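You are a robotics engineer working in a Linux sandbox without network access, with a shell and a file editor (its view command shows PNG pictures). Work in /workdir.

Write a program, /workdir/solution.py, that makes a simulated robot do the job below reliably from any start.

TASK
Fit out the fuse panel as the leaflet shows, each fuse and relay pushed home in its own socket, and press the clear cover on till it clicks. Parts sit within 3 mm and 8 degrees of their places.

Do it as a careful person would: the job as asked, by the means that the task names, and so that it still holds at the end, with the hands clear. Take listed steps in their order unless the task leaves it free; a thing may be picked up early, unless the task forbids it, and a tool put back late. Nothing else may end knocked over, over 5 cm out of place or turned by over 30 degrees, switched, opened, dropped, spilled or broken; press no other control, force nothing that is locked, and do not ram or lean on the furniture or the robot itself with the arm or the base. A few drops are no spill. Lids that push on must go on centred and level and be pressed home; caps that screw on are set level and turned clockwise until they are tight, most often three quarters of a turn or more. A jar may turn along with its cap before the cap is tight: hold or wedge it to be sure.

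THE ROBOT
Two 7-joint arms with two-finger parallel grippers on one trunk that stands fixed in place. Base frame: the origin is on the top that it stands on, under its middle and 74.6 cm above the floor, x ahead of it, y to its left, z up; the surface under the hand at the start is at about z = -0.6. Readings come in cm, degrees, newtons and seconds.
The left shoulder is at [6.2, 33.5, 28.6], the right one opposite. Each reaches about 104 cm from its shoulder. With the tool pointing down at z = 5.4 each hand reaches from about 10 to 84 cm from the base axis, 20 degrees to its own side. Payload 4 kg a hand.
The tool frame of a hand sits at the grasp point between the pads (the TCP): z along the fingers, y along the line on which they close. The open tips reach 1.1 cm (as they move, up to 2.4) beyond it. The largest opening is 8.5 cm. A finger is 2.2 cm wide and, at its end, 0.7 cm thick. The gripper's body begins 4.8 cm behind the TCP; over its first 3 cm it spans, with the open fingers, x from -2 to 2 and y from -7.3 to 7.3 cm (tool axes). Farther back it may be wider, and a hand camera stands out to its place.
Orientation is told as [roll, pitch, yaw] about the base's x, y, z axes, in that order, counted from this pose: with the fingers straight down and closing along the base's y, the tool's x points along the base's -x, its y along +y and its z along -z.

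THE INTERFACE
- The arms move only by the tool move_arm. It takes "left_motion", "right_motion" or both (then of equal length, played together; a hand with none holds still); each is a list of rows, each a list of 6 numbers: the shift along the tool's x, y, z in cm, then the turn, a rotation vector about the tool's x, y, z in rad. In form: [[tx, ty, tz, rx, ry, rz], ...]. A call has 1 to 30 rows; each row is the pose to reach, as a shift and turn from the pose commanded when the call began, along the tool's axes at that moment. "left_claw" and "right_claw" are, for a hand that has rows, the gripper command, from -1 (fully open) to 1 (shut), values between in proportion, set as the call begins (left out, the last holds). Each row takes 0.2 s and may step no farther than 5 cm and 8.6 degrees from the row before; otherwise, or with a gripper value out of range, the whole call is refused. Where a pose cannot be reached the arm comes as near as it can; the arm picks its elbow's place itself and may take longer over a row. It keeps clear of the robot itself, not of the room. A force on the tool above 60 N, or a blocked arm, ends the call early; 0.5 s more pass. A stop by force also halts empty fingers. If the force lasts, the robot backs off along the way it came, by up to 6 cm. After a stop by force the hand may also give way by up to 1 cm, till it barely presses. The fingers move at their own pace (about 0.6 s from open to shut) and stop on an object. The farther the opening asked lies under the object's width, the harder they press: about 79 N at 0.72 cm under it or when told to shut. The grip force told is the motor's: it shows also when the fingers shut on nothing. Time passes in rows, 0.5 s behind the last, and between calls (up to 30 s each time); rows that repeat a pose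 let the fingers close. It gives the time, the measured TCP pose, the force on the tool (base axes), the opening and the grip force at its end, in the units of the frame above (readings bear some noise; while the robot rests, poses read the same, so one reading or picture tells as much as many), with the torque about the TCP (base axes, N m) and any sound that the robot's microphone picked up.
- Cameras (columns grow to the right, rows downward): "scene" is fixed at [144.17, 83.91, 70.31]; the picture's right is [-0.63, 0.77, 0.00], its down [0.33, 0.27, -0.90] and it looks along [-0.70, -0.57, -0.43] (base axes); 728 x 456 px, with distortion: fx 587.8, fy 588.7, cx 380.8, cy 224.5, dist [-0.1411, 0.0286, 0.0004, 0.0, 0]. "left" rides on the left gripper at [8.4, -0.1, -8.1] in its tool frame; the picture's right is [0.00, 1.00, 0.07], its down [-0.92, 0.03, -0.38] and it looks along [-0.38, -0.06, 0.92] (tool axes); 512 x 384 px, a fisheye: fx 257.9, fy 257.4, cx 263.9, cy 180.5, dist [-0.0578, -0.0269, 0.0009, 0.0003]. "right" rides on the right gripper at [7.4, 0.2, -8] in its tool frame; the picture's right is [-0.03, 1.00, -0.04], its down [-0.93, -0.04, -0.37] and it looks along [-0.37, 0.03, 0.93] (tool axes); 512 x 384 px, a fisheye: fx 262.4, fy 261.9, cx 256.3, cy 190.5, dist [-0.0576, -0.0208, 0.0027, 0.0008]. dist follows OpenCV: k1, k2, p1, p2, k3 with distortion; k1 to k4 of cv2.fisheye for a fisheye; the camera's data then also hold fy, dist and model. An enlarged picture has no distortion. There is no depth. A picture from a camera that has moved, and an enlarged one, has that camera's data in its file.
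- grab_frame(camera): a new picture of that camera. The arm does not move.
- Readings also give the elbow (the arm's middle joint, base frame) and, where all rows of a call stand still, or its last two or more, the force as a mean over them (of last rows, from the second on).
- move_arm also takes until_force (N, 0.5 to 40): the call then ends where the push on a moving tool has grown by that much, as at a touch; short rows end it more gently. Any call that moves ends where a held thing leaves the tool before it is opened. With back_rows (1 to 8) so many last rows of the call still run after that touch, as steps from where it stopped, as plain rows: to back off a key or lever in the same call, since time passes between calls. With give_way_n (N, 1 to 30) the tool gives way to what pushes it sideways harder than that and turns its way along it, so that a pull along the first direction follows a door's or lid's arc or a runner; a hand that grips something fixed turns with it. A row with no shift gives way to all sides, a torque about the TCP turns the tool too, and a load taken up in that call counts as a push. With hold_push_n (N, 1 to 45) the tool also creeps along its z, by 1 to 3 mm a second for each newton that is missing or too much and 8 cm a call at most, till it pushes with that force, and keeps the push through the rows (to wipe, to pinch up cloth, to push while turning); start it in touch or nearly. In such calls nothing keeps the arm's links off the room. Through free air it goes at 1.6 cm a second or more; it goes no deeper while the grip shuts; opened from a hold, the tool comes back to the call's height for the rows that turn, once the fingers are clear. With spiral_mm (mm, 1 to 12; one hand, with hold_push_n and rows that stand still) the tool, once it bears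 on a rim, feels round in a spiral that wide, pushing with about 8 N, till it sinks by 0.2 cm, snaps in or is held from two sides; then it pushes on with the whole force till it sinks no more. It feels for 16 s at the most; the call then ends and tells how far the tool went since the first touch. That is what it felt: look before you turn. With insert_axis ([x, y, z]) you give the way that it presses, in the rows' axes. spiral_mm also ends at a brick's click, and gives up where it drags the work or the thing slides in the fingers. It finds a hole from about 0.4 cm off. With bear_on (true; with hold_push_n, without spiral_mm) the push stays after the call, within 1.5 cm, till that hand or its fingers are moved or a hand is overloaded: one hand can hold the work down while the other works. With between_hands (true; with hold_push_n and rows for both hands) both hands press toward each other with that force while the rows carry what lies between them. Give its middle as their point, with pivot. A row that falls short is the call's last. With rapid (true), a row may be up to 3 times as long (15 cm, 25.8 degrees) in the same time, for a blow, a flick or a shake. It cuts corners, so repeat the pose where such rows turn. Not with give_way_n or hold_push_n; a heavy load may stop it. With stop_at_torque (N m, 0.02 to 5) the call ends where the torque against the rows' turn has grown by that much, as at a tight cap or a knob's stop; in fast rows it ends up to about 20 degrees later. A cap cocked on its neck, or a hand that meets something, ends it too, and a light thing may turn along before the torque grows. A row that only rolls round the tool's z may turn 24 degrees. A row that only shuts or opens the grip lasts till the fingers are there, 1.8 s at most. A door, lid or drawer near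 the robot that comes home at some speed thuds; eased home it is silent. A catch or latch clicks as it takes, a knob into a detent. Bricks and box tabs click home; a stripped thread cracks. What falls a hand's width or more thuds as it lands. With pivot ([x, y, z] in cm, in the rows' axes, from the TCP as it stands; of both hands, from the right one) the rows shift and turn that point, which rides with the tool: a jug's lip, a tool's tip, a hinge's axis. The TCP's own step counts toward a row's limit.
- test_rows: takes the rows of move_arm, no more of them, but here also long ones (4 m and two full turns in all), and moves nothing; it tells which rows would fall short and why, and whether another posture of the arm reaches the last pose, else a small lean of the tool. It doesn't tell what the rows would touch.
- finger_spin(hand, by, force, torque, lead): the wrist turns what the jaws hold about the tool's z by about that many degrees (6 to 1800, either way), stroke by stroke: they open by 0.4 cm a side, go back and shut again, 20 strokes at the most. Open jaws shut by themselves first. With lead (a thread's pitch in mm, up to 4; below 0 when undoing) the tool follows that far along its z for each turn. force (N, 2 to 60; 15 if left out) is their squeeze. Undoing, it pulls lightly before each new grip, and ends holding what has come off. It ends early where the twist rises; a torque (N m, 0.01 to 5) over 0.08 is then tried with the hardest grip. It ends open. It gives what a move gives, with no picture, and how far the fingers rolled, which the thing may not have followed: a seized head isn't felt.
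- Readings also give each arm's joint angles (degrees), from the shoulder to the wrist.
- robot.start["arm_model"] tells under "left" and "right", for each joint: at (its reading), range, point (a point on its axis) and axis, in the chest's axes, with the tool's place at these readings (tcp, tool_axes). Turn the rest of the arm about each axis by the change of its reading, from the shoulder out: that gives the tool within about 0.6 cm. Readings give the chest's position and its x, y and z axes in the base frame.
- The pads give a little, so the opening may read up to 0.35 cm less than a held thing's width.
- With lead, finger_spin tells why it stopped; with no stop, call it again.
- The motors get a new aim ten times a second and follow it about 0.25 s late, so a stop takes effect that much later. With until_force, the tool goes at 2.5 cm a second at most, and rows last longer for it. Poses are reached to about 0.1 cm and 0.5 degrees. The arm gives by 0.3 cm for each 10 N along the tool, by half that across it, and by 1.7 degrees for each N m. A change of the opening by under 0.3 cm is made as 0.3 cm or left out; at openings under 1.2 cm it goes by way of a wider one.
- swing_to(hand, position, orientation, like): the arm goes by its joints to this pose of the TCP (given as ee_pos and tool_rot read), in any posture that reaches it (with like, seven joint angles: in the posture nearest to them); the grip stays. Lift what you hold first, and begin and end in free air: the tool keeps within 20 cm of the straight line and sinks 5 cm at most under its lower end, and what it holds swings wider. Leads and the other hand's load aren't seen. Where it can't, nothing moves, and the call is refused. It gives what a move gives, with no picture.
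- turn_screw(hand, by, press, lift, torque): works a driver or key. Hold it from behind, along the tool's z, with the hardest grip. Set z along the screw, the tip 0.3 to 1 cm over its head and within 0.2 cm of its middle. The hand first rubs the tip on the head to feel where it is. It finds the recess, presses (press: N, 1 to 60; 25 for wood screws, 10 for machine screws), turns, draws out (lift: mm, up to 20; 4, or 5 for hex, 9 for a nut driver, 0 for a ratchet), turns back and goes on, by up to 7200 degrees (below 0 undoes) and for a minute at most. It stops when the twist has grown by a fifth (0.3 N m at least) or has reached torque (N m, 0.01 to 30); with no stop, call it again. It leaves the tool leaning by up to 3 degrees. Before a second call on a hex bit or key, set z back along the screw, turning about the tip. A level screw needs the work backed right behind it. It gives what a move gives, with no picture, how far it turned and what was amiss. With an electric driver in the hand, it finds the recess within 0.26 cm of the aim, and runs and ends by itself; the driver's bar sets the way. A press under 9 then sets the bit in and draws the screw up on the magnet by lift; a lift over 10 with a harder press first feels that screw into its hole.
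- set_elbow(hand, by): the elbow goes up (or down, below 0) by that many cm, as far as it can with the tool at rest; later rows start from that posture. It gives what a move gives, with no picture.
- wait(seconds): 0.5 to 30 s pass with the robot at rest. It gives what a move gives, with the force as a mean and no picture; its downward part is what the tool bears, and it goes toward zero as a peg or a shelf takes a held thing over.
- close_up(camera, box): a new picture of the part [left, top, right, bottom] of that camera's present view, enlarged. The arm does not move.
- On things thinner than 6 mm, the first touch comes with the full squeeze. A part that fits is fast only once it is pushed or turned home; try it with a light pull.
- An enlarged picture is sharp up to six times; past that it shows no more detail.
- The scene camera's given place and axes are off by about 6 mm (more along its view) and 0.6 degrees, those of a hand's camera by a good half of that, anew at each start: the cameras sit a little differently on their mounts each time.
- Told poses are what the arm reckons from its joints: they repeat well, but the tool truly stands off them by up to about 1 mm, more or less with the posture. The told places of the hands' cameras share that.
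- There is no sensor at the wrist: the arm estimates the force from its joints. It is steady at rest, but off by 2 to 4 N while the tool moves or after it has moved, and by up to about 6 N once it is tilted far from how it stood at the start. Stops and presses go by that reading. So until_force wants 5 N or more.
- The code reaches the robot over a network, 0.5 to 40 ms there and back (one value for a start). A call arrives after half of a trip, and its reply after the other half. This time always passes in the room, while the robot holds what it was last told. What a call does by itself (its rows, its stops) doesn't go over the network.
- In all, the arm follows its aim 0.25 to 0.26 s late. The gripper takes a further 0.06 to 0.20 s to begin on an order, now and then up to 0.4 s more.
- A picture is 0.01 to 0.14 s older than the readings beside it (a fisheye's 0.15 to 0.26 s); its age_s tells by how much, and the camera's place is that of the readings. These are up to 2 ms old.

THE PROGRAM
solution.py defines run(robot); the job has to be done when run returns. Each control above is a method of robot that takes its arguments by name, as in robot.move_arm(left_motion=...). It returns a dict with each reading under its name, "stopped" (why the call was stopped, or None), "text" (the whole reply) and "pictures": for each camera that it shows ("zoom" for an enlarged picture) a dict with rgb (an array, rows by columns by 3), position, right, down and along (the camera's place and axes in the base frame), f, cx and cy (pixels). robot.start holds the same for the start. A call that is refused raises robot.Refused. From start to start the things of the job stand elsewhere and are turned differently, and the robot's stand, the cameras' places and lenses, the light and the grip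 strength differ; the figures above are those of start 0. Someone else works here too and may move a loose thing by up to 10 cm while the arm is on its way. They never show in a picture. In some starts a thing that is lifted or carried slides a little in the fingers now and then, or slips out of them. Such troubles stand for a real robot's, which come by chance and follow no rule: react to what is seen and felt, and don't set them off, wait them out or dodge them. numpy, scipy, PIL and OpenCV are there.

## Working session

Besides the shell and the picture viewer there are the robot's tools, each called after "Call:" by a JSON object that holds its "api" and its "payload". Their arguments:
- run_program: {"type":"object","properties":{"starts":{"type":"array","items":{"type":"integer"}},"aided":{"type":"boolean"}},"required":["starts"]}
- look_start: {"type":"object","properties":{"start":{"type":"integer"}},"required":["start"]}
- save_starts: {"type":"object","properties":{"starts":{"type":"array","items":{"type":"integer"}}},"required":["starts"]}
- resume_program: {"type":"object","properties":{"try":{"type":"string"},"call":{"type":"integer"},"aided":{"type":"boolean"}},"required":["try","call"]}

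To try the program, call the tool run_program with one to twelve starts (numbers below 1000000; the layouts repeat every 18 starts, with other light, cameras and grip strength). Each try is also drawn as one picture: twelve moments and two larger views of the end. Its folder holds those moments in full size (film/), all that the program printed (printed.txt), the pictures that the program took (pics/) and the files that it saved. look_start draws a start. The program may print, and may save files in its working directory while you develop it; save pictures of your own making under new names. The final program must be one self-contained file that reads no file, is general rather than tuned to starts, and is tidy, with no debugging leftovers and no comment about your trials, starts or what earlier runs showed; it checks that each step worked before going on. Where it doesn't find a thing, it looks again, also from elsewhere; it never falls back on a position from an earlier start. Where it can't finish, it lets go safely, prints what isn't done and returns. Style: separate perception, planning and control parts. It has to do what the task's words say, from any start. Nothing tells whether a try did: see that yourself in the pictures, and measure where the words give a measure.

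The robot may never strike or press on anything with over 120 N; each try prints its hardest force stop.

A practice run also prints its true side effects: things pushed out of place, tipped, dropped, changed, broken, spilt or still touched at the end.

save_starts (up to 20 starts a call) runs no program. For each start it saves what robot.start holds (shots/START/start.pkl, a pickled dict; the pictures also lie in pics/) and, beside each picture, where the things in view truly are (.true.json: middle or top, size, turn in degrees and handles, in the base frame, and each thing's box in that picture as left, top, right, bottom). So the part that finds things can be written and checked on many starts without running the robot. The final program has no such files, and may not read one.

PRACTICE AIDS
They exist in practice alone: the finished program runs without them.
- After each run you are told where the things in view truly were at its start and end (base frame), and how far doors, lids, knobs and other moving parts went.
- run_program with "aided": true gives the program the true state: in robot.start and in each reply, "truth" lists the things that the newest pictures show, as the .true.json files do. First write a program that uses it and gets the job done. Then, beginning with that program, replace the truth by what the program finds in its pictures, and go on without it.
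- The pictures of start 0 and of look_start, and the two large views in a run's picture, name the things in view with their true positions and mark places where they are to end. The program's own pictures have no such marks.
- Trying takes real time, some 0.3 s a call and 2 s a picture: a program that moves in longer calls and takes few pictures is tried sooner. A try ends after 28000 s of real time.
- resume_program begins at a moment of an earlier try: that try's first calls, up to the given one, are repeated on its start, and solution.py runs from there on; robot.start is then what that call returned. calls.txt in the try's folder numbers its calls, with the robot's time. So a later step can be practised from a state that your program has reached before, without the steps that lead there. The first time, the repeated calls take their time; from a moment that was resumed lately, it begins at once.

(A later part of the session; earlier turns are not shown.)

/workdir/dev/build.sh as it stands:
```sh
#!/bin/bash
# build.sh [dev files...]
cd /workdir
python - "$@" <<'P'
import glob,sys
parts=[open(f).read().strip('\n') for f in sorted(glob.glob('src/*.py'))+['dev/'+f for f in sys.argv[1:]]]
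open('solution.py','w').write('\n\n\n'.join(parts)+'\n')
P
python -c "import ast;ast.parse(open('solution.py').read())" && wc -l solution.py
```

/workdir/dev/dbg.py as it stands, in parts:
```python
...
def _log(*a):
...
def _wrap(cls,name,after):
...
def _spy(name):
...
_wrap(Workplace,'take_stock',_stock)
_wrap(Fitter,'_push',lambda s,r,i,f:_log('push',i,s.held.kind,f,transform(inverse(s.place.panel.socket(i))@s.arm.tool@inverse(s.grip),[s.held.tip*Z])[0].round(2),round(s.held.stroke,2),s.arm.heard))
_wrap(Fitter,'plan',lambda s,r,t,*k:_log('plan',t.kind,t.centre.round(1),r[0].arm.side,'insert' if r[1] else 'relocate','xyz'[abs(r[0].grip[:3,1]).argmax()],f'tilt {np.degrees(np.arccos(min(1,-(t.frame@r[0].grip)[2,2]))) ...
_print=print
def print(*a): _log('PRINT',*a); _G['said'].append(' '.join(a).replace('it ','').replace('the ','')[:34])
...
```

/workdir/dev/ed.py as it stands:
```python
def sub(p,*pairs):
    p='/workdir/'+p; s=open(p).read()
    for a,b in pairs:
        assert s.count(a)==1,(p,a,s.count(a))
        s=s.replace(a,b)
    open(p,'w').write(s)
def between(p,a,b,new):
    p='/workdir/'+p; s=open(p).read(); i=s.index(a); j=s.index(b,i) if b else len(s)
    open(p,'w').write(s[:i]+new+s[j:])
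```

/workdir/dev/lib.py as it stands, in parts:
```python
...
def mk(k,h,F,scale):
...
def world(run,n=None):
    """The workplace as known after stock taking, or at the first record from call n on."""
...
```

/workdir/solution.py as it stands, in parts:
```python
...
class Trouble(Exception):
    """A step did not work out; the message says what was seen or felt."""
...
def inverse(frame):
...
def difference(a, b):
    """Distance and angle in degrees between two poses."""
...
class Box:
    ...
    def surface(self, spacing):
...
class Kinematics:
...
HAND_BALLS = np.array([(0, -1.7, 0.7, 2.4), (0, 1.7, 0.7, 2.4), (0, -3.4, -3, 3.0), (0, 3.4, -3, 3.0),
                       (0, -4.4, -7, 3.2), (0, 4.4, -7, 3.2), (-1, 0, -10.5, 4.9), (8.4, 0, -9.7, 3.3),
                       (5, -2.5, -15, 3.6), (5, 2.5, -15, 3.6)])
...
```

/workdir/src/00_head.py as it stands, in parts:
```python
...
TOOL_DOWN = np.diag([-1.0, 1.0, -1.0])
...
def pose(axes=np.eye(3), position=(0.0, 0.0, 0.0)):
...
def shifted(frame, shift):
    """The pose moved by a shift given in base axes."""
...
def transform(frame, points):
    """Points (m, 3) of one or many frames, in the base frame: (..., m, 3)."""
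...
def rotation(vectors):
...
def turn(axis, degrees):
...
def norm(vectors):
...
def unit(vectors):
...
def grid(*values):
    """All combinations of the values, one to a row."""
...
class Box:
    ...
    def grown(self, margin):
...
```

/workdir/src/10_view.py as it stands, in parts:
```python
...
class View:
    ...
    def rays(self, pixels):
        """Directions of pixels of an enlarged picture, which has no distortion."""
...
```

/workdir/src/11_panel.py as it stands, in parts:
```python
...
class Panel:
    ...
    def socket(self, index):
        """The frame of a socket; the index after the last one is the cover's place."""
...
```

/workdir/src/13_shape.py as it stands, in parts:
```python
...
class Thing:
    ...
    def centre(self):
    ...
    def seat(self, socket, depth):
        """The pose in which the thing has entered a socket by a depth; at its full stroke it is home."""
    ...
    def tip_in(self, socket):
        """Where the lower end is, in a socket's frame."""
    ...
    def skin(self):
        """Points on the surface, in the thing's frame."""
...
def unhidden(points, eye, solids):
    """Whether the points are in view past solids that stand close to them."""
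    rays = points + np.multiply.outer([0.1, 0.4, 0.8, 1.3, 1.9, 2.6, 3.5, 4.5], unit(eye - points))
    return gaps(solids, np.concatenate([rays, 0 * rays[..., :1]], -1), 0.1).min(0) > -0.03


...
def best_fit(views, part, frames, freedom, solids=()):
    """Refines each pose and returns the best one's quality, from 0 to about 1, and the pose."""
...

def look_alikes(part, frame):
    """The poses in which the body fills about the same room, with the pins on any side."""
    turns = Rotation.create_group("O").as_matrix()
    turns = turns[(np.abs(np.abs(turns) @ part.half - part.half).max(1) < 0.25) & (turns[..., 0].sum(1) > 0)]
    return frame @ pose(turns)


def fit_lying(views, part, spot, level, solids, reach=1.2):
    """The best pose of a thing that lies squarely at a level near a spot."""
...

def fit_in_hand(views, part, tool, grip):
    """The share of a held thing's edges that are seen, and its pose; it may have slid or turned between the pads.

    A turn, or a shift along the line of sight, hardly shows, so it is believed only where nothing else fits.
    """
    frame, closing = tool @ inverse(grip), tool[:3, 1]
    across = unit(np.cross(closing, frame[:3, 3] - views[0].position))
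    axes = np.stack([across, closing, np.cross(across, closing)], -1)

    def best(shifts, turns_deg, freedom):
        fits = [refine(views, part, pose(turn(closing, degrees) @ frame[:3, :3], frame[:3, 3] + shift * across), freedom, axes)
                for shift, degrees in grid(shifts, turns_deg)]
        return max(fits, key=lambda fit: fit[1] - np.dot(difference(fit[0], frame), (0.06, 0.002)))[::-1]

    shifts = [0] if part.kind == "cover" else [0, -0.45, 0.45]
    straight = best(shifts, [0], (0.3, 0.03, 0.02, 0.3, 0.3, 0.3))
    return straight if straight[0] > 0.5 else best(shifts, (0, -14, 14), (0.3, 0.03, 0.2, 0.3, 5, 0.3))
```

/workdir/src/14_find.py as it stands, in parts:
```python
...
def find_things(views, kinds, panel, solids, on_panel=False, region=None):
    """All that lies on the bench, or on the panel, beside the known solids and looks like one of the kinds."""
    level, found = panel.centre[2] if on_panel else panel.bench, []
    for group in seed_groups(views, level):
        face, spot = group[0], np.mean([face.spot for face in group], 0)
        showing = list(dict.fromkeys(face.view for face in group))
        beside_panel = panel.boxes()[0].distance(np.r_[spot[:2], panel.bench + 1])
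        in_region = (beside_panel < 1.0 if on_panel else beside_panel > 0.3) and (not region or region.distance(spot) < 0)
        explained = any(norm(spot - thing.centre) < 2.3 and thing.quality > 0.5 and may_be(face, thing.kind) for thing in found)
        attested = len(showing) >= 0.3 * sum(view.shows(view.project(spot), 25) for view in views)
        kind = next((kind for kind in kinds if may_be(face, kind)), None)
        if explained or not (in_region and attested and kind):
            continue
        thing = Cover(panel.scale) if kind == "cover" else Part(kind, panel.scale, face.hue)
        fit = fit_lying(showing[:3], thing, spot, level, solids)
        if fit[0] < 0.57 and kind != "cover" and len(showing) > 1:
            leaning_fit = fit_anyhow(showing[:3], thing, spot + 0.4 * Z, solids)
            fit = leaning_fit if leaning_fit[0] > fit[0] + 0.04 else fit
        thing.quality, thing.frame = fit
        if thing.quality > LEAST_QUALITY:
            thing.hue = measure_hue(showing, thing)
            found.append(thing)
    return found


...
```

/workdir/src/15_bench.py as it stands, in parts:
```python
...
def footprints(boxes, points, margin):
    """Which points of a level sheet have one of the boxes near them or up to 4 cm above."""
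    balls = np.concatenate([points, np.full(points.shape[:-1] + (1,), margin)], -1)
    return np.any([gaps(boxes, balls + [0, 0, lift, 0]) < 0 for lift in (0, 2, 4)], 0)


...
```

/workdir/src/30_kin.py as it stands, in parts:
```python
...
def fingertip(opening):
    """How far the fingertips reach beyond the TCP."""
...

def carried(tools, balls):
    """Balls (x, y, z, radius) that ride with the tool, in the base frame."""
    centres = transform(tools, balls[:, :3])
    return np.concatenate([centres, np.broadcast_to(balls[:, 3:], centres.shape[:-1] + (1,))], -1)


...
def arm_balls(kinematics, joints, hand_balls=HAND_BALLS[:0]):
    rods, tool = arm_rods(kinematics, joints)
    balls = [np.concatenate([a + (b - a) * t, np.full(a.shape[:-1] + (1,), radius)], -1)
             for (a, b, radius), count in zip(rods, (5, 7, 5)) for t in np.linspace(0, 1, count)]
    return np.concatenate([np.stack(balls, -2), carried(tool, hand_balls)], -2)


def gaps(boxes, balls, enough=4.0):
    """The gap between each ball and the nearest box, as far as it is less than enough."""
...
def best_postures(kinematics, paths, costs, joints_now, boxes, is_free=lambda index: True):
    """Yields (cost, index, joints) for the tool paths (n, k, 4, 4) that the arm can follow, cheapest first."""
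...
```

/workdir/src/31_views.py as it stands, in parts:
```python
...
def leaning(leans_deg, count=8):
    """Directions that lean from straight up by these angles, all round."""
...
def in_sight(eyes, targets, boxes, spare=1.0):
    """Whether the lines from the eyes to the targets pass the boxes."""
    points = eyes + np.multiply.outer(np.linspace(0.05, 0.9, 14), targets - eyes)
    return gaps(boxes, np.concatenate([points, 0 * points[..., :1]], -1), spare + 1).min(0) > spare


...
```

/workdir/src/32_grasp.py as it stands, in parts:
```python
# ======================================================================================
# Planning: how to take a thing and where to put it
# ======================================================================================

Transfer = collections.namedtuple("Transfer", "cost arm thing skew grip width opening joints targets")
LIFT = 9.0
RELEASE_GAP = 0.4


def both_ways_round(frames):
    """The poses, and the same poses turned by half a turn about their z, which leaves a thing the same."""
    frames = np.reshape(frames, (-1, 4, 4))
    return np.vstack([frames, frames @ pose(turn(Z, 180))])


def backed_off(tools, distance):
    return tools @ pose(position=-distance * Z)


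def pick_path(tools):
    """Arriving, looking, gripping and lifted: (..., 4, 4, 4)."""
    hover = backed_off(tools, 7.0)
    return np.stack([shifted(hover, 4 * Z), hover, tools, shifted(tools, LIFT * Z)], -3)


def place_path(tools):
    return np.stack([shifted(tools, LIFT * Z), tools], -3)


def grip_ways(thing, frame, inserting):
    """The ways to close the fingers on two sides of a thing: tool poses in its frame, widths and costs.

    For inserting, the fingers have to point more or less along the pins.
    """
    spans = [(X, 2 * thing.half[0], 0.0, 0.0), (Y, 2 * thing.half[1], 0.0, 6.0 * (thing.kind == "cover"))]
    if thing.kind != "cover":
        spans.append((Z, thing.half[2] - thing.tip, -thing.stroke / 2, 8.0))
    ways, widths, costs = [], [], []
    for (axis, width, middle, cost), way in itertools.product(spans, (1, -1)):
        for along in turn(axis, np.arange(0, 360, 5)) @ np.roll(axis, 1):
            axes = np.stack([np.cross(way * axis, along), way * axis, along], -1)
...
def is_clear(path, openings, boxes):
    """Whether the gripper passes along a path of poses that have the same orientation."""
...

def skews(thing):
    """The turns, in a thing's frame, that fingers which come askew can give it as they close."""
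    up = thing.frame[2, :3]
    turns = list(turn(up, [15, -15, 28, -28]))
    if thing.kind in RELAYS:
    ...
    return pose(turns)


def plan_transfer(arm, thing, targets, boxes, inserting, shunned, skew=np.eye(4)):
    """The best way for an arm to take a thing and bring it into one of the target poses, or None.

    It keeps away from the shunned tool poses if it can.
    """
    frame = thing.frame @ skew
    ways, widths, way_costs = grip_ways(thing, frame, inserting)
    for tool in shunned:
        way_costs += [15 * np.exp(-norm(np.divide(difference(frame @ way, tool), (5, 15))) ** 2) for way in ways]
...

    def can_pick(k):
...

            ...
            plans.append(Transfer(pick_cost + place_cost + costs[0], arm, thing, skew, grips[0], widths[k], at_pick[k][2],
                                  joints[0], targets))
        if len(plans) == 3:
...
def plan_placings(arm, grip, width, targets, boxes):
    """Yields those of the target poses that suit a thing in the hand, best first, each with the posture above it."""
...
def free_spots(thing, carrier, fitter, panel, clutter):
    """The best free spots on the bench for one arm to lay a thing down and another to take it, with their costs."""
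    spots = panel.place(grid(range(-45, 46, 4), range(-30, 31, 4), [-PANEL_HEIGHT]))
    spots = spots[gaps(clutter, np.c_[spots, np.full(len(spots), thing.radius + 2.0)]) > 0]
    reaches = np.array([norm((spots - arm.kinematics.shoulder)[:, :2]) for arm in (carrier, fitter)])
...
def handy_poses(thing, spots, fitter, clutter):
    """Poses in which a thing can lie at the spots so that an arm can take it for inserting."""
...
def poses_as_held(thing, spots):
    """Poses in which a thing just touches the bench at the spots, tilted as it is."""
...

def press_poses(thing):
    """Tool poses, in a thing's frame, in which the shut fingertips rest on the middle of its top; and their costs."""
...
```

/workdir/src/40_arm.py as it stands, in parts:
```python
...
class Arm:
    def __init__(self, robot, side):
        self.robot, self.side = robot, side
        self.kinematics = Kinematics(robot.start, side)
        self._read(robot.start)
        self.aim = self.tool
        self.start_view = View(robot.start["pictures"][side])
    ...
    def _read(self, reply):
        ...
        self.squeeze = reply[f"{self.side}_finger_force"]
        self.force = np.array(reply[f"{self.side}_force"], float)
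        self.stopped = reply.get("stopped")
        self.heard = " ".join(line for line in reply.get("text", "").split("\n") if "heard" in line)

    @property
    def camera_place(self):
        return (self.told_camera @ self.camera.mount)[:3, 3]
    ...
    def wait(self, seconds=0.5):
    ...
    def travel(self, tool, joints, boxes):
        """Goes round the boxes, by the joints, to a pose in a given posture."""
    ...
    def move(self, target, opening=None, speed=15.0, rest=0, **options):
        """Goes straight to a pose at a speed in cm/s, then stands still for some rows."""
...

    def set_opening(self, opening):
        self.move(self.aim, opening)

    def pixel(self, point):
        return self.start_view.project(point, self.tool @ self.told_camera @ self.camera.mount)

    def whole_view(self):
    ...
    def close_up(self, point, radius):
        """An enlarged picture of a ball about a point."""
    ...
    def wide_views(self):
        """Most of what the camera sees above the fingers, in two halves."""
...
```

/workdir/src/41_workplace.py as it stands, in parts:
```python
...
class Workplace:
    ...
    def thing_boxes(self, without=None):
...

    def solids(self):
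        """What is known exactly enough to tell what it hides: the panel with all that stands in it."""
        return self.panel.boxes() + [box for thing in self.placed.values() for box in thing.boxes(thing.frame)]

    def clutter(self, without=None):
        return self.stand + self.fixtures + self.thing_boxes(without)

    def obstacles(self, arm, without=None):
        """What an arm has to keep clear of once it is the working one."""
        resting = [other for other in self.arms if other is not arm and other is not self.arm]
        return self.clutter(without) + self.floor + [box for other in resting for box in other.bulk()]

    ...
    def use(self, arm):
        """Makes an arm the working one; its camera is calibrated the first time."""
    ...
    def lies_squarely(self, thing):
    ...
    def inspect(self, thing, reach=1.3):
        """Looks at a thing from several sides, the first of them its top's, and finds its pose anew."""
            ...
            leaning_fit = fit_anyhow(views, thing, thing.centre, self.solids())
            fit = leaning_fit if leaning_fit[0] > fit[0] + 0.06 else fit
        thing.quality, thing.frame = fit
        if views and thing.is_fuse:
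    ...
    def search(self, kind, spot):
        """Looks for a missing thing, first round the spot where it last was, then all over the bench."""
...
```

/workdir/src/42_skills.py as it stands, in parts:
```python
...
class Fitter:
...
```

```bash
cd /workdir/dev && cat > e.py <<'E'
from ed import *
between('src/32_grasp.py','def skews(','    ways, widths, way_costs = grip_ways(thing, frame, inserting)\n    for','''def plan_transfer(arm, thing, targets, boxes, inserting, shunned, skew_deg=0.0):
    """The best way for an arm to take a thing and bring it into one of the target poses, or None.

    It keeps away from the shunned tool poses if it can. With a skew the fingers come askew by that
    angle, and turn the thing as they close.
    """
    skew = pose(turn(thing.frame[2, :3], skew_deg))
    frame = thing.frame @ skew
''')
between('src/32_grasp.py','def press_poses',None,'''def touch_poses(leans_deg, yaws_deg):
    """Tool poses in which the shut fingertips touch the origin from above, and their costs."""
    sides = leaning(leans_deg, 12)
    tilts = rotation(unit(np.cross(Z, sides)) * np.arccos(sides[:, 2:]))
    axes = (tilts[:, None] @ turn(Z, yaws_deg) @ TOOL_DOWN).reshape(-1, 3, 3)
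    corners = grid((-1.1, 1.1), (-0.68, 0.68), [fingertip(0)]) @ np.swapaxes(axes, 1, 2)
    lowest = corners[..., 2:] < corners[..., 2:].min(1, keepdims=True) + 1e-3
    costs = 0.8 * np.degrees(np.arccos(np.minimum(-axes[:, 2, 2], 1))) + 6 / lowest.sum(1).ravel()
    return pose(axes, -(corners * lowest).sum(1) / lowest.sum(1)), costs


def plan_press(arm, thing, home, boxes):
    """The tool's pose with the fingertips on a thing that is home, and the posture above that; or None."""
    tools, costs = touch_poses((0, 8, 15, 22), (0, 90, 180, 270))
    paths = place_path(home @ shifted(tools, thing.half[2] * Z))
    presses = best_postures(arm.kinematics, paths, costs + 3 * np.abs(tools[:, 0, 0]), arm.joints, boxes,
                            lambda k: is_clear(paths[k], [0.0], boxes))
    return next(((paths[k, 1], joints[0]) for _, k, joints in presses), None)


def plan_drag(arm, thing, boxes, clutter):
    """A path on which the fingertips draw a thing over the bench to where there is more room, and its first posture."""
    points = transform(thing.frame, thing.skin())
    top = np.r_[thing.centre[:2], points[:, 2].max()]
    shifts = 7 * turn(Z, np.arange(0, 360, 30)) @ X
    swept = points + np.multiply.outer(np.linspace(0.15, 1, 6), shifts)[..., None, :]
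    shifts = shifts[gaps(clutter, as_balls(swept, 0.3)).min((0, 2)) > 0]
    room = gaps(clutter, as_balls(top + shifts + 7 * Z), 15)
    tools, costs = touch_poses((0, 12, 24, 34), np.arange(0, 360, 45))
    starts = shifted(tools, top + 0 * shifts[:, None])
    paths = np.concatenate([place_path(starts), place_path(shifted(starts, shifts[:, None]))[:, :, ::-1]], 2).reshape(-1, 4, 4, 4)
    drags = best_postures(arm.kinematics, paths, (0.3 * costs - 5 * room[:, None]).ravel(), arm.joints, boxes,
                          lambda k: is_clear(paths[k], [0.0], boxes))
    return next(((paths[k], joints[0]) for _, k, joints in drags), None)
''')
sub('src/30_kin.py',('''def carried(tools, balls):''','''def as_balls(centres, radius=0.0):
    return np.concatenate([centres, np.broadcast_to(radius, centres.shape[:-1] + (1,))], -1)


def carried(tools, balls):'''),
('''    centres = transform(tools, balls[:, :3])
    return np.concatenate([centres, np.broadcast_to(balls[:, 3:], centres.shape[:-1] + (1,))], -1)
''','''    return as_balls(transform(tools, balls[:, :3]), balls[:, 3:])
'''),
('''    balls = [np.concatenate([a + (b - a) * t, np.full(a.shape[:-1] + (1,), radius)], -1)
             for (a, b, radius), count''','''    balls = [as_balls(a + (b - a) * t, radius) for (a, b, radius), count'''))
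sub('src/31_views.py',('np.concatenate([points, 0 * points[..., :1]], -1)','as_balls(points)'))
sub('src/13_shape.py',('np.concatenate([rays, 0 * rays[..., :1]], -1)','as_balls(rays)'))
sub('src/15_bench.py',('''    balls = np.concatenate([points, np.full(points.shape[:-1] + (1,), margin)], -1)
    return np.any([gaps(boxes, balls + [0, 0, lift, 0]) < 0''','''    return np.any([gaps(boxes, as_balls(points + lift * Z, margin)) < 0'''))
sub('src/32_grasp.py',('np.c_[spots, np.full(len(spots), thing.radius + 2.0)]','as_balls(spots, thing.radius + 2.0)'))
E
python e.py; cat > t37.py <<'E'
from lib import *
for run,c in (('015_start15',(78.4,-31.2)),('015_start3',(73.4,-25.4)),('015_start14',(86.9,-29))):
    w=world(run); t=min(w.loose,key=lambda t:norm(t.centre[:2]-c)); f=Fitter(w)
    for arm in w.arms:
      t0=time.time(); d=plan_drag(arm,t,w.obstacles(arm,t),w.clutter(t))
      print(run,arm.side,round(time.time()-t0,1),d and (d[0][1,:3,2],d[0][1,:3,0],d[0][2,:3,3]-d[0][1,:3,3],np.degrees(d[1]).round()))
w=world('015_start9'); arm=w.arms[0]
for i,k in enumerate(w.labels):
    t=mk(k,0,None,w.panel.scale); t0=time.time(); p=plan_press(arm,t,t.seat(w.panel.socket(i),t.stroke),w.obstacles(arm)); print(i,p and int(np.degrees(np.arccos(min(1,-p[0][2,2])))),end='; ')
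E
python t37.py
```

```text
015_start15 left 0.3 None
015_start15 right 1.0 (array([ 0.28 , -0.484, -0.829]), array([0.957, 0.074, 0.28 ]), array([ 6.062, -3.5  ,  0.   ]), array([ 22.,  61.,  17.,  48.,  20.,  63., -22.]))
015_start3 left 0.2 None
015_start3 right 0.6 (array([ 0.203, -0.352, -0.914]), array([0.978, 0.037, 0.203]), array([ 6.062, -3.5  ,  0.   ]), array([ 24.,  56.,  18.,  55.,   9.,  64., -18.]))
015_start14 left 0.5 None
015_start14 right 1.0 (array([ 0.352, -0.203, -0.914]), array([ 0.037,  0.978, -0.203]), array([ 0., -7.,  0.]), array([ 8., 69.,  0., 24., 16., 68., 78.]))
0 14; 1 14; 2 8; 3 8; 4 0; 5 0; 6 8; 7 0; 8 0; 9 0; 10 0; 11 0; 12 0; 13 0; 14 0; 15 0; 16 0; 
```

```bash
cd /workdir/dev && cat > e.py <<'E'
from ed import *
sub('src/32_grasp.py',('def plan_drag(arm, thing, boxes, clutter):','def plan_drag(arm, thing, toward, boxes, clutter):'),
('''    room = gaps(clutter, as_balls(top + shifts + 7 * Z), 15)
''','''    gains = 4 * gaps(clutter, as_balls(top + shifts + 9 * Z), 12) + 4 * shifts @ unit(toward - top)
'''),('(0.3 * costs - 5 * room[:, None])','(0.3 * costs - gains[:, None])'))
sub('src/41_workplace.py',
('''    def clutter(self, without=None):
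        return self.stand + self.fixtures + self.thing_boxes(without)

    def obstacles(self, arm, without=None):''','''    def clutter(self, without=None, margin=0.0):
        return self.stand + [box.grown(margin) for box in self.fixtures] + self.thing_boxes(without)

    def obstacles(self, arm, without=None, margin=0.0):'''),
('return self.clutter(without) + self.floor','return self.clutter(without, margin) + self.floor'),
('''            fit = leaning_fit if leaning_fit[0] > fit[0] + 0.06 else fit
        thing.quality''','''            fit = lying_or_leaning(fit, leaning_fit, 0.06)
        thing.quality'''))
sub('src/14_find.py',('fit = leaning_fit if leaning_fit[0] > fit[0] + 0.04 else fit','fit = lying_or_leaning(fit, leaning_fit, 0.04)'))
sub('src/13_shape.py',('''def fit_in_hand(''','''def lying_or_leaning(lying_fit, leaning_fit, lead):
    """The fit that is to be believed: the free one only if it is a different pose, and better by a lead."""
    alike = any(np.less(difference(way, leaning_fit[1]), (0.3, 5)).all() for way in both_ways_round(lying_fit[1]))
    if alike:
        return max(lying_fit[0], leaning_fit[0]), lying_fit[1]
    return leaning_fit if leaning_fit[0] > lying_fit[0] + lead else lying_fit


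def fit_in_hand('''),
('''def look_alikes(''','''def both_ways_round(frames):
    """The poses, and the same poses turned by half a turn about their z, which leaves a thing the same."""
    frames = np.reshape(frames, (-1, 4, 4))
    return np.vstack([frames, frames @ pose(turn(Z, 180))])


def look_alikes('''))
between('src/32_grasp.py','def both_ways_round','def backed_off','')
sub('src/40_arm.py',
('''        self.kinematics = Kinematics(robot.start, side)
''','''        self.kinematics = Kinematics(robot.start, side)
        self.snapped = False
'''),
('''        self.force = np.array(reply[f"{self.side}_force"], float)
''',''),
('''        self.heard = " ".join(line for line in reply.get("text", "").split("\\n") if "heard" in line)
''','''        heard = " ".join(line for line in reply.get("text", "").split("\\n") if "heard" in line)
        self.snapped |= "snap" in heard or "click" in heard
'''),
('''    def set_opening(self, opening):
        self.move(self.aim, opening)
''','''    def set_opening(self, opening):
        self.move(self.aim, opening)

    def push_down(self, force, shift=0 * Z, **options):
        self.move(shifted(self.aim, shift), hold_push_n=force, insert_axis=(-self.aim[2, :3]).tolist(), **options)
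'''))
open('/workdir/src/42_skills.py','w').write('''# ======================================================================================
# Control: taking, laying down, inserting and pushing home
# ======================================================================================

ENTRY_SHARE = 0.45      # of its stroke, a thing goes in under a light push
SQUEEZE = 0.3           # the jaws are asked to close this much under a thing's width
TOUCH, LIGHT_PUSH, FIRM_PUSHES = 10, 9, (22, 34, 45, 45)


class Fitter:
    def __init__(self, place):
        self.place = place
        self.held, self.grip, self.width = None, None, None
        self.last_seen = {}
        self.tried_grips = []

    @property
    def arm(self):
        return self.place.arm

    def _views_of(self, thing):
        return self.arm.wide_views() if thing.kind == "cover" else [self.arm.close_up(thing.centre, thing.radius + 0.8)]

    def _lose(self, thing):
        place = self.place
        self.last_seen[thing.kind] = thing.centre
        place.loose = [other for other in place.loose if other is not thing]
        place.placed = {index: other for index, other in place.placed.items() if other is not thing}

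    # ---- choosing what to do

    def _spots(self, thing, carrier):
        place = self.place
        return free_spots(thing, carrier, place.arms[0], place.panel, place.clutter(thing))

    def _handy_poses(self, thing, carrier):
        place = self.place
        return handy_poses(thing, self._spots(thing, carrier), place.arms[0], place.clutter(thing))

    def plan(self, thing, socket):
        """A transfer straight into the socket or, failing that, to a handier place; or None."""
        place = self.place
        seats = both_ways_round(thing.seat(socket, ENTRY_SHARE * thing.stroke))
        for arm in place.arms:
            handy = self._handy_poses(thing, arm)
            for margin, skew_deg in ((0.25, 0), (0.08, 0), (0.15, 15), (0.15, -15), (0.15, 28), (0.15, -28)):
                boxes = place.obstacles(arm, thing, margin)
                for targets in (handy,) if skew_deg else (seats, handy):
                    plan = plan_transfer(arm, thing, targets, boxes, targets is seats, self.tried_grips, skew_deg)
                    if plan:
                        return plan
        return None

    # ---- taking and holding

    def _look_again(self, thing):
        """Checks from close by that the thing is still where the plan has it, and sharpens its pose."""
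        place, before = self.place, thing.frame
        views, solids = self._views_of(thing), place.solids(thing)
        if not place.lies_squarely(thing):
            quality, frame = best_fit(views, thing, [before], (0.15, 0.15, 0.01, 0.3, 0.3, 1), solids)
        elif thing.kind == "cover":
            quality, frame = best_fit(views, thing, [before], (0.1, 0.1, 0.004, 0.1, 0.1, 1), solids)
        else:
            quality, frame = fit_lying(views, thing, thing.centre, place.panel.bench, solids)
        if quality < min(0.45, 0.65 * thing.quality):
            thing.quality = 0.0
            raise Trouble("it does not look as expected")
        thing.frame = min(both_ways_round(frame), key=lambda way: difference(way, before)[1])
        distance, degrees = difference(thing.frame, before)
        if distance > 0.5 or degrees > 7:
            raise Trouble("it lies a little differently")

    def take(self, plan):
        place, arm, thing = self.place, plan.arm, plan.thing
        high, hover, _, _ = pick_path(thing.frame @ plan.skew @ plan.grip)
        place.use(arm)
        arm.travel(high, plan.joints, place.obstacles(arm))
        arm.move(hover, plan.opening, rest=3)
        self._look_again(thing)
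        _, _, tool, lifted = pick_path(thing.frame @ plan.skew @ plan.grip)
        self.tried_grips.append(tool)
        arm.move(backed_off(tool, 3.5))
        arm.move(tool, until_force=TOUCH)
        if difference(arm.tool, tool)[0] < 0.3:
            arm.set_opening(plan.width - SQUEEZE)
        if not self._feels(plan.width):
            arm.set_opening(plan.opening)
            arm.move(backed_off(arm.aim, 3.5), speed=8)
            thing.quality = 0.0
            raise Trouble("the fingers did not close on it")
        place.loose.remove(thing)
        self.held, self.width = thing, plan.width
        self.grip = plan.grip @ pose(position=(inverse(tool) @ arm.tool)[:3, 3] * [1, 0, 1])
        arm.load_balls = as_balls(transform(inverse(self.grip), np.vstack([box.surface(3.0) for box in thing.boxes(np.eye(4))])), 0.5)
        arm.move(lifted, speed=10, rest=2)
        self._check_grip()

    def _feels(self, width):
        """Whether the fingers press on something of this width."""
        return self.arm.squeeze > 5 and -0.4 < self.arm.opening - width < 0.2

    def _check_hold(self):
        if not self._feels(self.width):
            raise Trouble("it has slipped out of the fingers")
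        self.held.frame = self.arm.tool @ inverse(self.grip)

    def _check_grip(self):
        """Sees how the thing sits in the fingers; tells by how much it has shifted."""
        self._check_hold()
        thing, before = self.held, self.held.frame
        share, frame = fit_in_hand(self._views_of(thing), thing, self.arm.tool, self.grip)
        if share < 0.3:
            raise Trouble("it cannot be made out in the fingers")
        thing.frame, self.grip = frame, inverse(frame) @ self.arm.tool
        return norm(transform(frame, thing.skin()) - transform(before, thing.skin())).max()

    def _carry(self, targets):
        """Brings the held thing over one of the target poses, and returns that."""
        arm, boxes = self.arm, self.place.obstacles(self.arm)
        for target, joints in itertools.islice(plan_placings(arm, self.grip, self.width, targets, boxes), 3):
            try:
                arm.travel(place_path(target @ self.grip)[0], joints, boxes)
                return target
            except Trouble as trouble:
                self.held.frame = arm.tool @ inverse(self.grip)
                self._check_hold()
                print(f"Trying another way: {trouble}")
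                self._rise()
        raise Trouble("it cannot be brought there as it is held")

    def _rise(self):
        self.arm.move(shifted(self.arm.aim, LIFT * Z), speed=10)

    def _let_go(self, gap):
        self.held, self.arm.load_balls = None, HAND_BALLS[:0]
        self.arm.set_opening(self.width + gap)
        self._rise()

    def lay_down(self, targets):
        arm, thing = self.arm, self.held
        target = self._carry(targets)
        arm.move(shifted(target, 2.5 * Z) @ self.grip)
        self._check_hold()
        arm.move(shifted(target, 0.03 * Z) @ self.grip, until_force=TOUCH)
        self._check_hold()
        thing.frame = target
        self.place.loose.insert(0, thing)
        self._let_go(1.3)

    def drag(self, thing):
        """Draws a thing that cannot be gripped where it lies into the open, under the fingertips."""
        place = self.place
        for arm in place.arms:
            boxes = place.obstacles(arm, thing)
            plan = plan_drag(arm, thing, place.panel.centre, boxes, place.clutter(thing))
            if plan:
                (above, start, end, _), joints = plan
                place.use(arm)
                arm.travel(above, joints, boxes)
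                arm.move(shifted(start, 2 * Z), 0.0, rest=3)
                arm.move(shifted(start, -0.6 * Z), until_force=TOUCH)
                if arm.stopped:
                    arm.push_down(LIGHT_PUSH, (end - start)[:3, 3], speed=3)
                    thing.frame = shifted(thing.frame, (arm.tool - start)[:3, 3] * [1, 1, 0])
                thing.quality = 0.0
                self._rise()
                return
        thing.quality = 0.0
        raise Trouble("the fingers cannot get at it")

    # ---- fitting

    def insert(self, index, targets):
        """Stands the held thing in its socket with a light push, and lets go of it."""
        place, arm, thing = self.place, self.arm, self.held
        target = self._carry(targets)
        socket = pose(target[:3, :3], place.panel.socket(index)[:3, 3])
        arm.snapped = False
        arm.move(thing.seat(socket, -3.6) @ self.grip, rest=2)
        for aside in (0, 0.3, -0.3):
            if self._check_grip() > 0.3:
                if not is_clear(place_path(shifted(target, 0.4 * Z) @ self.grip), [self.width], place.obstacles(arm)):
                    raise Trouble("it has slid in the fingers")
                arm.move(thing.seat(socket, -3.6) @ self.grip)
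            arm.move(thing.seat(socket @ pose(position=aside * X), -0.25) @ self.grip, until_force=TOUCH)
            self._check_hold()
            if thing.tip_in(socket)[2] > 0.8:
                raise Trouble("something is in its way")
            arm.push_down(LIGHT_PUSH, rest=2, spiral_mm=4)
            self._check_hold()
            tip = thing.tip_in(socket)
            if tip[2] < -0.25 and norm(tip[:2]) < 0.7:
                thing.frame = thing.seat(socket, min(-tip[2], thing.stroke))
                place.placed[index] = thing
                self._let_go(RELEASE_GAP)
                return
            arm.move(thing.seat(socket, -3.6) @ self.grip, speed=6, rest=2)
        raise Trouble("it did not find its socket")

    def push_home(self, index):
        """Presses on the top of a thing that stands in its socket, harder and harder till it snaps in."""
        place, arm = self.place, self.arm
        thing = place.placed[index]
        home = thing.seat(place.panel.socket(index), thing.stroke)
        plan = plan_press(arm, thing, home, place.obstacles(arm, thing))
        if not plan:
            raise Trouble("its socket is out of reach")
        pressed, joints = plan
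        arm.travel(shifted(pressed, LIFT * Z), joints, place.obstacles(arm))
        arm.move(shifted(pressed, 2.2 * Z), 0.0, rest=3)
        arm.move(shifted(pressed, -0.7 * Z), until_force=TOUCH)
        for force in FIRM_PUSHES if (arm.tool - pressed)[2, 3] > -0.45 else ():
            arm.push_down(force, rest=6)
            if arm.snapped and abs(arm.tool - pressed)[2, 3] < 0.3:
                thing.frame = home
                self._rise()
                return
        self._rise()
        thing.quality = 0.0
        place.loose.insert(0, place.placed.pop(index))
        raise Trouble("it did not snap in")

    def recover(self):
        """Leaves the hand empty and in free air."""
        place, arm, thing = self.place, self.arm, self.held
        if gaps(place.obstacles(arm), carried(arm.tool, arm.hand_balls)).min() < 2.0:
            self._rise()
        if thing is None:
            return
        arm.wait()
        for poses in (lambda: self._handy_poses(thing, arm), lambda: poses_as_held(thing, self._spots(thing, arm))):
            if arm.squeeze > 5:
                try:
                    self.width = arm.opening
                    self.lay_down(poses())
                    thing.quality = 0.0
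                    return
                except Trouble as trouble:
                    print(f"Not laid down: {trouble}")
        self._lose(thing)
        if arm.squeeze > 5:
            arm.move(shifted(arm.aim, -30 * Z), until_force=TOUCH)
        self._let_go(1.3)

    def _locate(self, kind):
        """A loose thing of a kind whose pose is known; one that is in doubt or has gone astray comes first."""
        place = self.place
        thing = next((thing for thing in place.loose if thing.kind == kind), None)
        if thing and thing.quality == 0.0:
            spot = thing.frame
            place.inspect(thing, 3.0)
            if thing.quality < 0.45:
                thing.frame = spot
                self._lose(thing)
        if not thing or kind in self.last_seen:
            place.search(kind, self.last_seen.pop(kind, None))
        return next(thing for thing in place.loose if thing.kind == kind)

    def advance(self, index):
        """Takes the next step for a socket; tells whether its thing is home."""
        place = self.place
        if index in place.placed:
            self.push_home(index)
            return True
        thing = self._locate(place.labels[index])
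        plan = self.plan(thing, place.panel.socket(index))
        if not plan:
            self.drag(thing)
            return False
        self.take(plan)
        if plan.inserting:
            self.insert(index, plan.targets)
        else:
            self.lay_down(plan.targets)
        return False

    def fit(self, index):
        self.tried_grips = []
        for _ in range(14):
            try:
                if self.advance(index):
                    return True
            except Trouble as trouble:
                print(f"{self.place.labels[index]}: {trouble}")
                self.recover()
        return False
''')
sub('src/41_workplace.py',('''    def solids(self):''','''    def solids(self, without=None):'''),
('[box for thing in self.placed.values() for box in thing.boxes(thing.frame)]','[box for thing in self.placed.values() if thing is not without for box in thing.boxes(thing.frame)]'))
sub('src/32_grasp.py',('opening joints targets")','opening joints targets inserting")'),('joints[0], targets))','joints[0], targets, inserting))'))
between('dev/dbg.py',"_wrap(Fitter,'_push'","_print=print",'''_wrap(Fitter,'insert',lambda s,r,i,t:_log('inserted',i,s.place.placed[i].kind,s.place.placed[i].tip_in(s.place.panel.socket(i))[2].round(2)))
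_spy('plan_press')
_wrap(Arm,'push_down',lambda s,r,f,*a:f>10 and _log('press',f,(s.tool-_G['fit'][0][0])[:3,3].round(2),s.snapped))
_wrap(Fitter,'plan',lambda s,r,t,*k:_log('plan',t.kind,t.centre.round(1),*((r.arm.side,'insert' if r.inserting else 'relocate','xyz'[abs(r.grip[:3,1]).argmax()],f'tilt {np.degrees(np.arccos(min(1,-(t.frame@r.grip)[2,2]))):.0f} skew {difference(r.skew,np.eye(4))[1]:.0f} cost {r.cost:.0f}') if r else ('NONE',))))
''')
E
python e.py; sed -i 's/plan_drag(arm,t,/plan_drag(arm,t,w.panel.centre,/' t37.py; python t37.py; ./build.sh rec.py dbg.py; python -m pyflakes ../solution.py | head; grep -n "use(\|self.arm = " ../src/*.py
```

```text
015_start15 left 0.3 None
015_start15 right 0.8 (array([ 0.28 , -0.484, -0.829]), array([0.957, 0.074, 0.28 ]), array([0., 7., 0.]), array([ 16.,  61.,  -0.,  48.,  36.,  66., -29.]))
015_start3 left 0.2 None
015_start3 right 1.0 (array([ 0.28 , -0.484, -0.829]), array([0.957, 0.074, 0.28 ]), array([6.062, 3.5  , 0.   ]), array([ 29.,  57.,  18.,  60.,  21.,  60., -29.]))
015_start14 left 0.6 None
015_start14 right 0.6 (array([ 0.407,  0.   , -0.914]), array([0., 1., 0.]), array([-3.5  ,  6.062,  0.   ]), array([  8.,  63.,  17.,  39., -16.,  56.,  92.]))
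0 14; 1 14; 2 8; 3 8; 4 0; 5 0; 6 8; 7 0; 8 0; 9 0; 10 0; 11 0; 12 0; 13 0; 14 0; 15 0; 16 0; 2250 solution.py
../src/41_workplace.py:11:        self.arm = None
../src/41_workplace.py:52:    def use(self, arm):
../src/41_workplace.py:56:            self.arm = arm
../src/41_workplace.py:79:                self.arm = arm
../src/41_workplace.py:87:        self.arm = None
../src/41_workplace.py:88:        self.use(self.arms[0])
../src/42_skills.py:77:        place.use(arm)
../src/42_skills.py:159:                place.use(arm)
python3.13: No module named pyflakes
```

```bash
cd /workdir && dev/build.sh rec.py dbg.py awk.py && python - <<'E'
import ast,builtins
src=open('solution.py').read(); t=ast.parse(src)
defined=set(dir(builtins))
for n in ast.walk(t):
    if isinstance(n,(ast.FunctionDef,ast.ClassDef)): defined.add(n.name)
    if isinstance(n,ast.Name) and isinstance(n.ctx,ast.Store): defined.add(n.id)
    if isinstance(n,ast.arg): defined.add(n.arg)
    if isinstance(n,ast.alias): defined.add((n.asname or n.name).split('.')[0])
    if isinstance(n,ast.ExceptHandler) and n.name: defined.add(n.name)
print({n.id for n in ast.walk(t) if isinstance(n,ast.Name)}-defined)
E
```

```text
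2263 solution.py
set()
```

Call:
{"api": "run_program", "payload": {"starts": [15,9,3,20], "aided": true}}

```text
start 15: the program ran to its end; ended at 1033 s after 378 calls; force stops 0; side effects: none; picture: runs/016_start15/film.png
truly, at the start (base frame, cm): fifty amp blade fuse middle [24.7, -17.4, -0.5], turned -161.0 degrees; twenty amp blade fuse middle [16.2, -16.5, -0.5], turned 121.0 degrees; thirty amp blade fuse middle [39.1, -16.0, -0.5], turned -3.0 degrees; sixty amp blade fuse middle [32.1, -14.0, -0.5], turned -80.0 degrees; forty amp blade fuse middle [47.5, 14.6, -0.5], turned 156.0 degrees; twenty amp blade fuse middle [54.9, 10.5, -0.5], turned 44.0 degrees; thirty amp blade fuse middle [38.8, -0.9, 0.3], turned -3.0 degrees; forty amp blade fuse middle [25.7, -10.8, -0.5], turned 100.0 degrees; twenty amp blade fuse middle [33.1, 5.4, 1.3], turned 175.0 degrees; fifty amp blade fuse middle [24.4, 13.5, -0.5], turned -170.0 degrees; thirty amp blade fuse middle [14.6, 2.7, -0.5], turned -131.0 degrees; sixty amp blade fuse middle [47.9, 21.4, -0.5], turned -139.0 degrees; pump relay middle [49.0, -16.6, 0.3], turned 104.0 degrees; fan relay middle [78.4, -31.2, 0.3], turned -92.0 degrees; horn relay middle [63.2, 12.9, 0.3], turned 112.0 degrees; fan relay middle [67.8, -7.3, 0.3], turned 145.0 degrees
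truly, at the end (base frame, cm): fifty amp blade fuse middle [24.7, -17.4, -0.5], turned -161.0 degrees; twenty amp blade fuse middle [16.2, -16.5, -0.5], turned 121.0 degrees; thirty amp blade fuse middle [39.1, -16.0, -0.5], turned -3.0 degrees; sixty amp blade fuse middle [32.1, -14.0, -0.5], turned -80.0 degrees; forty amp blade fuse middle [47.5, 14.6, -0.5], turned 156.0 degrees; twenty amp blade fuse middle [54.9, 10.5, -0.5], turned 44.0 degrees; thirty amp blade fuse middle [52.6, 2.7, 2.9], turned -3.0 degrees; forty amp blade fuse middle [25.7, -10.8, -0.5], turned 100.0 degrees; twenty amp blade fuse middle [55.6, 2.5, 3.5], turned 177.0 degrees; fifty amp blade fuse middle [24.4, 13.5, -0.5], turned -170.0 degrees; thirty amp blade fuse middle [14.6, 2.7, -0.5], turned -131.0 degrees; sixty amp blade fuse middle [47.9, 21.4, -0.5], turned -139.0 degrees; pump relay middle [49.0, -16.6, 0.3], turned 104.0 degrees; fan relay middle [78.4, -31.2, 0.3], turned -92.0 degrees; horn relay middle [63.2, 12.9, 0.3], turned 112.0 degrees; fan relay middle [67.8, -7.3, 0.3], turned 145.0 degrees
sim 1033 cpu 864 refused 3 STOCK 16 x1; 20 A: did not snap in x2; 20 A: lies a little differently x1; 20 A: fingers did not close on it x1; FAILED 20 A x1; TIMEOUT x1

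start 9: the program ran to its end; ended at 550 s after 263 calls; force stops 0; side effects: none; picture: runs/016_start9/film.png
truly, at the start (base frame, cm): fifty amp blade fuse middle [10.4, -14.4, -0.2], turned 139.0 degrees; twenty amp blade fuse middle [35.5, 13.5, 0.8], turned 1.0 degrees; thirty amp blade fuse middle [13.2, -20.4, -0.2], turned -2.0 degrees; sixty amp blade fuse middle [38.2, -7.8, -0.2], turned 9.0 degrees; forty amp blade fuse middle [30.0, -22.2, -0.2], turned 55.0 degrees; twenty amp blade fuse middle [10.6, 0.6, -0.2], turned 143.0 degrees; thirty amp blade fuse middle [40.9, 27.3, -0.2], turned -100.0 degrees; forty amp blade fuse middle [42.8, 12.8, -0.2], turned 97.0 degrees; twenty amp blade fuse middle [15.9, 27.2, -0.2], turned -118.0 degrees; fifty amp blade fuse middle [33.6, 4.3, 0.0], turned -50.0 degrees; thirty amp blade fuse middle [19.8, 4.9, -0.2], turned -92.0 degrees; sixty amp blade fuse middle [11.4, 11.5, -0.2], turned -42.0 degrees; pump relay middle [41.1, 3.3, 0.5], turned -47.0 degrees; fan relay middle [57.3, 43.0, 0.5], turned 95.0 degrees; horn relay middle [31.0, 30.3, 0.9], turned 86.0 degrees; fan relay middle [48.8, 44.5, 0.5], turned 104.0 degrees
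truly, at the end (base frame, cm): fifty amp blade fuse middle [10.4, -14.4, -0.2], turned 139.0 degrees; twenty amp blade fuse middle [23.4, 22.4, 3.0], turned -97.0 degrees; thirty amp blade fuse middle [13.2, -20.4, -0.2], turned -2.0 degrees; sixty amp blade fuse middle [38.2, -7.8, -0.2], turned 9.0 degrees; forty amp blade fuse middle [30.0, -22.2, -0.2], turned 55.0 degrees; twenty amp blade fuse middle [10.6, 0.6, -0.2], turned 143.0 degrees; thirty amp blade fuse middle [40.9, 27.3, -0.2], turned -100.0 degrees; forty amp blade fuse middle [42.8, 12.8, -0.2], turned 97.0 degrees; twenty amp blade fuse middle [15.9, 27.2, -0.2], turned -118.0 degrees; fifty amp blade fuse middle [23.7, 25.3, 3.0], turned -97.0 degrees; thirty amp blade fuse middle [23.0, 19.6, 3.0], turned -97.0 degrees; sixty amp blade fuse middle [11.4, 11.5, -0.2], turned -42.0 degrees; pump relay middle [41.1, 3.3, 0.5], turned -47.0 degrees; fan relay middle [57.3, 43.0, 0.5], turned 95.0 degrees; horn relay middle [31.3, 14.9, 3.3], turned -97.0 degrees; fan relay middle [48.8, 44.5, 0.5], turned 104.0 degrees
sim 550 cpu 76 refused 4 cover True x1

start 3: the program ran to its end; ended at 602 s after 281 calls; force stops 1, the hardest at 60 N; side effects: none; picture: runs/016_start3/film.png
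truly, at the start (base frame, cm): fifty amp blade fuse middle [11.1, -16.2, -0.4], turned -134.0 degrees; twenty amp blade fuse middle [30.1, -11.4, -0.4], turned 104.0 degrees; thirty amp blade fuse middle [34.6, -7.2, 0.2], turned -143.0 degrees; sixty amp blade fuse middle [16.7, 15.6, -0.4], turned 128.0 degrees; forty amp blade fuse middle [39.9, 14.8, -0.4], turned 17.0 degrees; twenty amp blade fuse middle [33.4, 27.3, -0.4], turned -112.0 degrees; thirty amp blade fuse middle [9.7, -9.4, -0.4], turned -59.0 degrees; forty amp blade fuse middle [33.4, 14.0, -0.4], turned -94.0 degrees; twenty amp blade fuse middle [8.1, 10.3, -0.4], turned 130.0 degrees; fifty amp blade fuse middle [14.9, -10.0, -0.4], turned 100.0 degrees; thirty amp blade fuse middle [21.1, -15.1, -0.4], turned 14.0 degrees; sixty amp blade fuse middle [45.0, -14.0, -0.4], turned -144.0 degrees; pump relay middle [65.0, 3.6, 0.3], turned 125.0 degrees; fan relay middle [73.4, -25.4, 0.3], turned 87.0 degrees; horn relay middle [80.3, 2.5, 0.3], turned 172.0 degrees; fan relay middle [73.6, -19.3, 0.3], turned 168.0 degrees
truly, at the end (base frame, cm): fifty amp blade fuse middle [11.1, -16.2, -0.4], turned -134.0 degrees; twenty amp blade fuse middle [30.1, -11.4, -0.4], turned 104.0 degrees; thirty amp blade fuse middle [47.9, 5.6, 2.9], turned -180.0 degrees; sixty amp blade fuse middle [16.7, 15.6, -0.4], turned 128.0 degrees; forty amp blade fuse middle [39.9, 14.8, -0.4], turned 17.0 degrees; twenty amp blade fuse middle [33.4, 27.3, -0.4], turned -112.0 degrees; thirty amp blade fuse middle [9.7, -9.4, -0.4], turned -59.0 degrees; forty amp blade fuse middle [33.4, 14.0, -0.4], turned -94.0 degrees; twenty amp blade fuse middle [8.1, 10.3, -0.4], turned 130.0 degrees; fifty amp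 blade fuse middle [53.7, 5.6, 2.8], turned -180.0 degrees; thirty amp blade fuse middle [21.1, -15.1, -0.4], turned 14.0 degrees; sixty amp blade fuse middle [45.0, 5.6, 2.9], turned -180.0 degrees; pump relay middle [65.0, 3.6, 0.3], turned 125.0 degrees; fan relay middle [48.8, -3.2, 3.1], turned -180.0 degrees; horn relay middle [80.3, 2.5, 0.3], turned 172.0 degrees; fan relay middle [73.6, -19.3, 0.3], turned 168.0 degrees
sim 602 cpu 99 refused 1 50 A: has slipped out of fingers x1; cover True x1

start 20: the program ran to its end; ended at 637 s after 291 calls; force stops 0; side effects: none; picture: runs/016_start20/film.png
truly, at the start (base frame, cm): fifty amp blade fuse middle [70.4, 62.8, -0.5], turned 111.0 degrees; twenty amp blade fuse middle [94.8, 48.0, -0.5], turned 109.0 degrees; thirty amp blade fuse middle [49.3, 43.2, -0.5], turned -37.0 degrees; sixty amp blade fuse middle [72.7, 19.2, -0.5], turned 128.0 degrees; forty amp blade fuse middle [60.6, 46.5, -0.5], turned 85.0 degrees; twenty amp blade fuse middle [86.6, 27.0, -0.5], turned -10.0 degrees; thirty amp blade fuse middle [89.6, 36.0, -0.5], turned -54.0 degrees; forty amp blade fuse middle [81.3, 62.9, -0.5], turned -171.0 degrees; twenty amp blade fuse middle [71.6, 55.9, -0.5], turned 52.0 degrees; fifty amp blade fuse middle [76.5, 33.8, 0.2], turned 38.0 degrees; thirty amp blade fuse middle [90.6, 55.7, -0.5], turned 34.0 degrees; sixty amp blade fuse middle [97.9, 32.4, -0.5], turned -160.0 degrees; pump relay middle [43.0, 25.6, 0.3], turned 166.0 degrees; fan relay middle [20.6, 29.9, 0.3], turned -139.0 degrees; horn relay middle [67.6, 22.9, 0.4], turned -87.0 degrees; fan relay middle [29.2, 12.4, 0.3], turned -147.0 degrees
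truly, at the end (base frame, cm): fifty amp blade fuse middle [70.4, 62.8, -0.5], turned 111.0 degrees; twenty amp blade fuse middle [94.8, 48.0, -0.5], turned 109.0 degrees; thirty amp blade fuse middle [49.3, 43.2, -0.5], turned -37.0 degrees; sixty amp blade fuse middle [72.7, 19.2, -0.5], turned 128.0 degrees; forty amp blade fuse middle [68.8, 30.8, 2.8], turned -142.0 degrees; twenty amp blade fuse middle [86.6, 27.0, -0.5], turned -10.0 degrees; thirty amp blade fuse middle [89.6, 36.0, -0.5], turned -54.0 degrees; forty amp blade fuse middle [81.3, 62.9, -0.5], turned -171.0 degrees; twenty amp blade fuse middle [71.6, 55.9, -0.5], turned 52.0 degrees; fifty amp blade fuse middle [59.6, 23.6, 2.9], turned -142.0 degrees; thirty amp blade fuse middle [90.6, 55.7, -0.5], turned 34.0 degrees; sixty amp blade fuse middle [97.9, 32.4, -0.5], turned -160.0 degrees; pump relay middle [54.5, 30.9, 3.1], turned -142.0 degrees; fan relay middle [20.6, 29.9, 0.3], turned -139.0 degrees; horn relay middle [61.6, 36.5, 3.1], turned -142.0 degrees; fan relay middle [29.2, 12.4, 0.3], turned -147.0 degrees
sim 637 cpu 67 refused 2 40 A: did not snap in x1; 40 A: lies a little differently x1; cover True x1
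```

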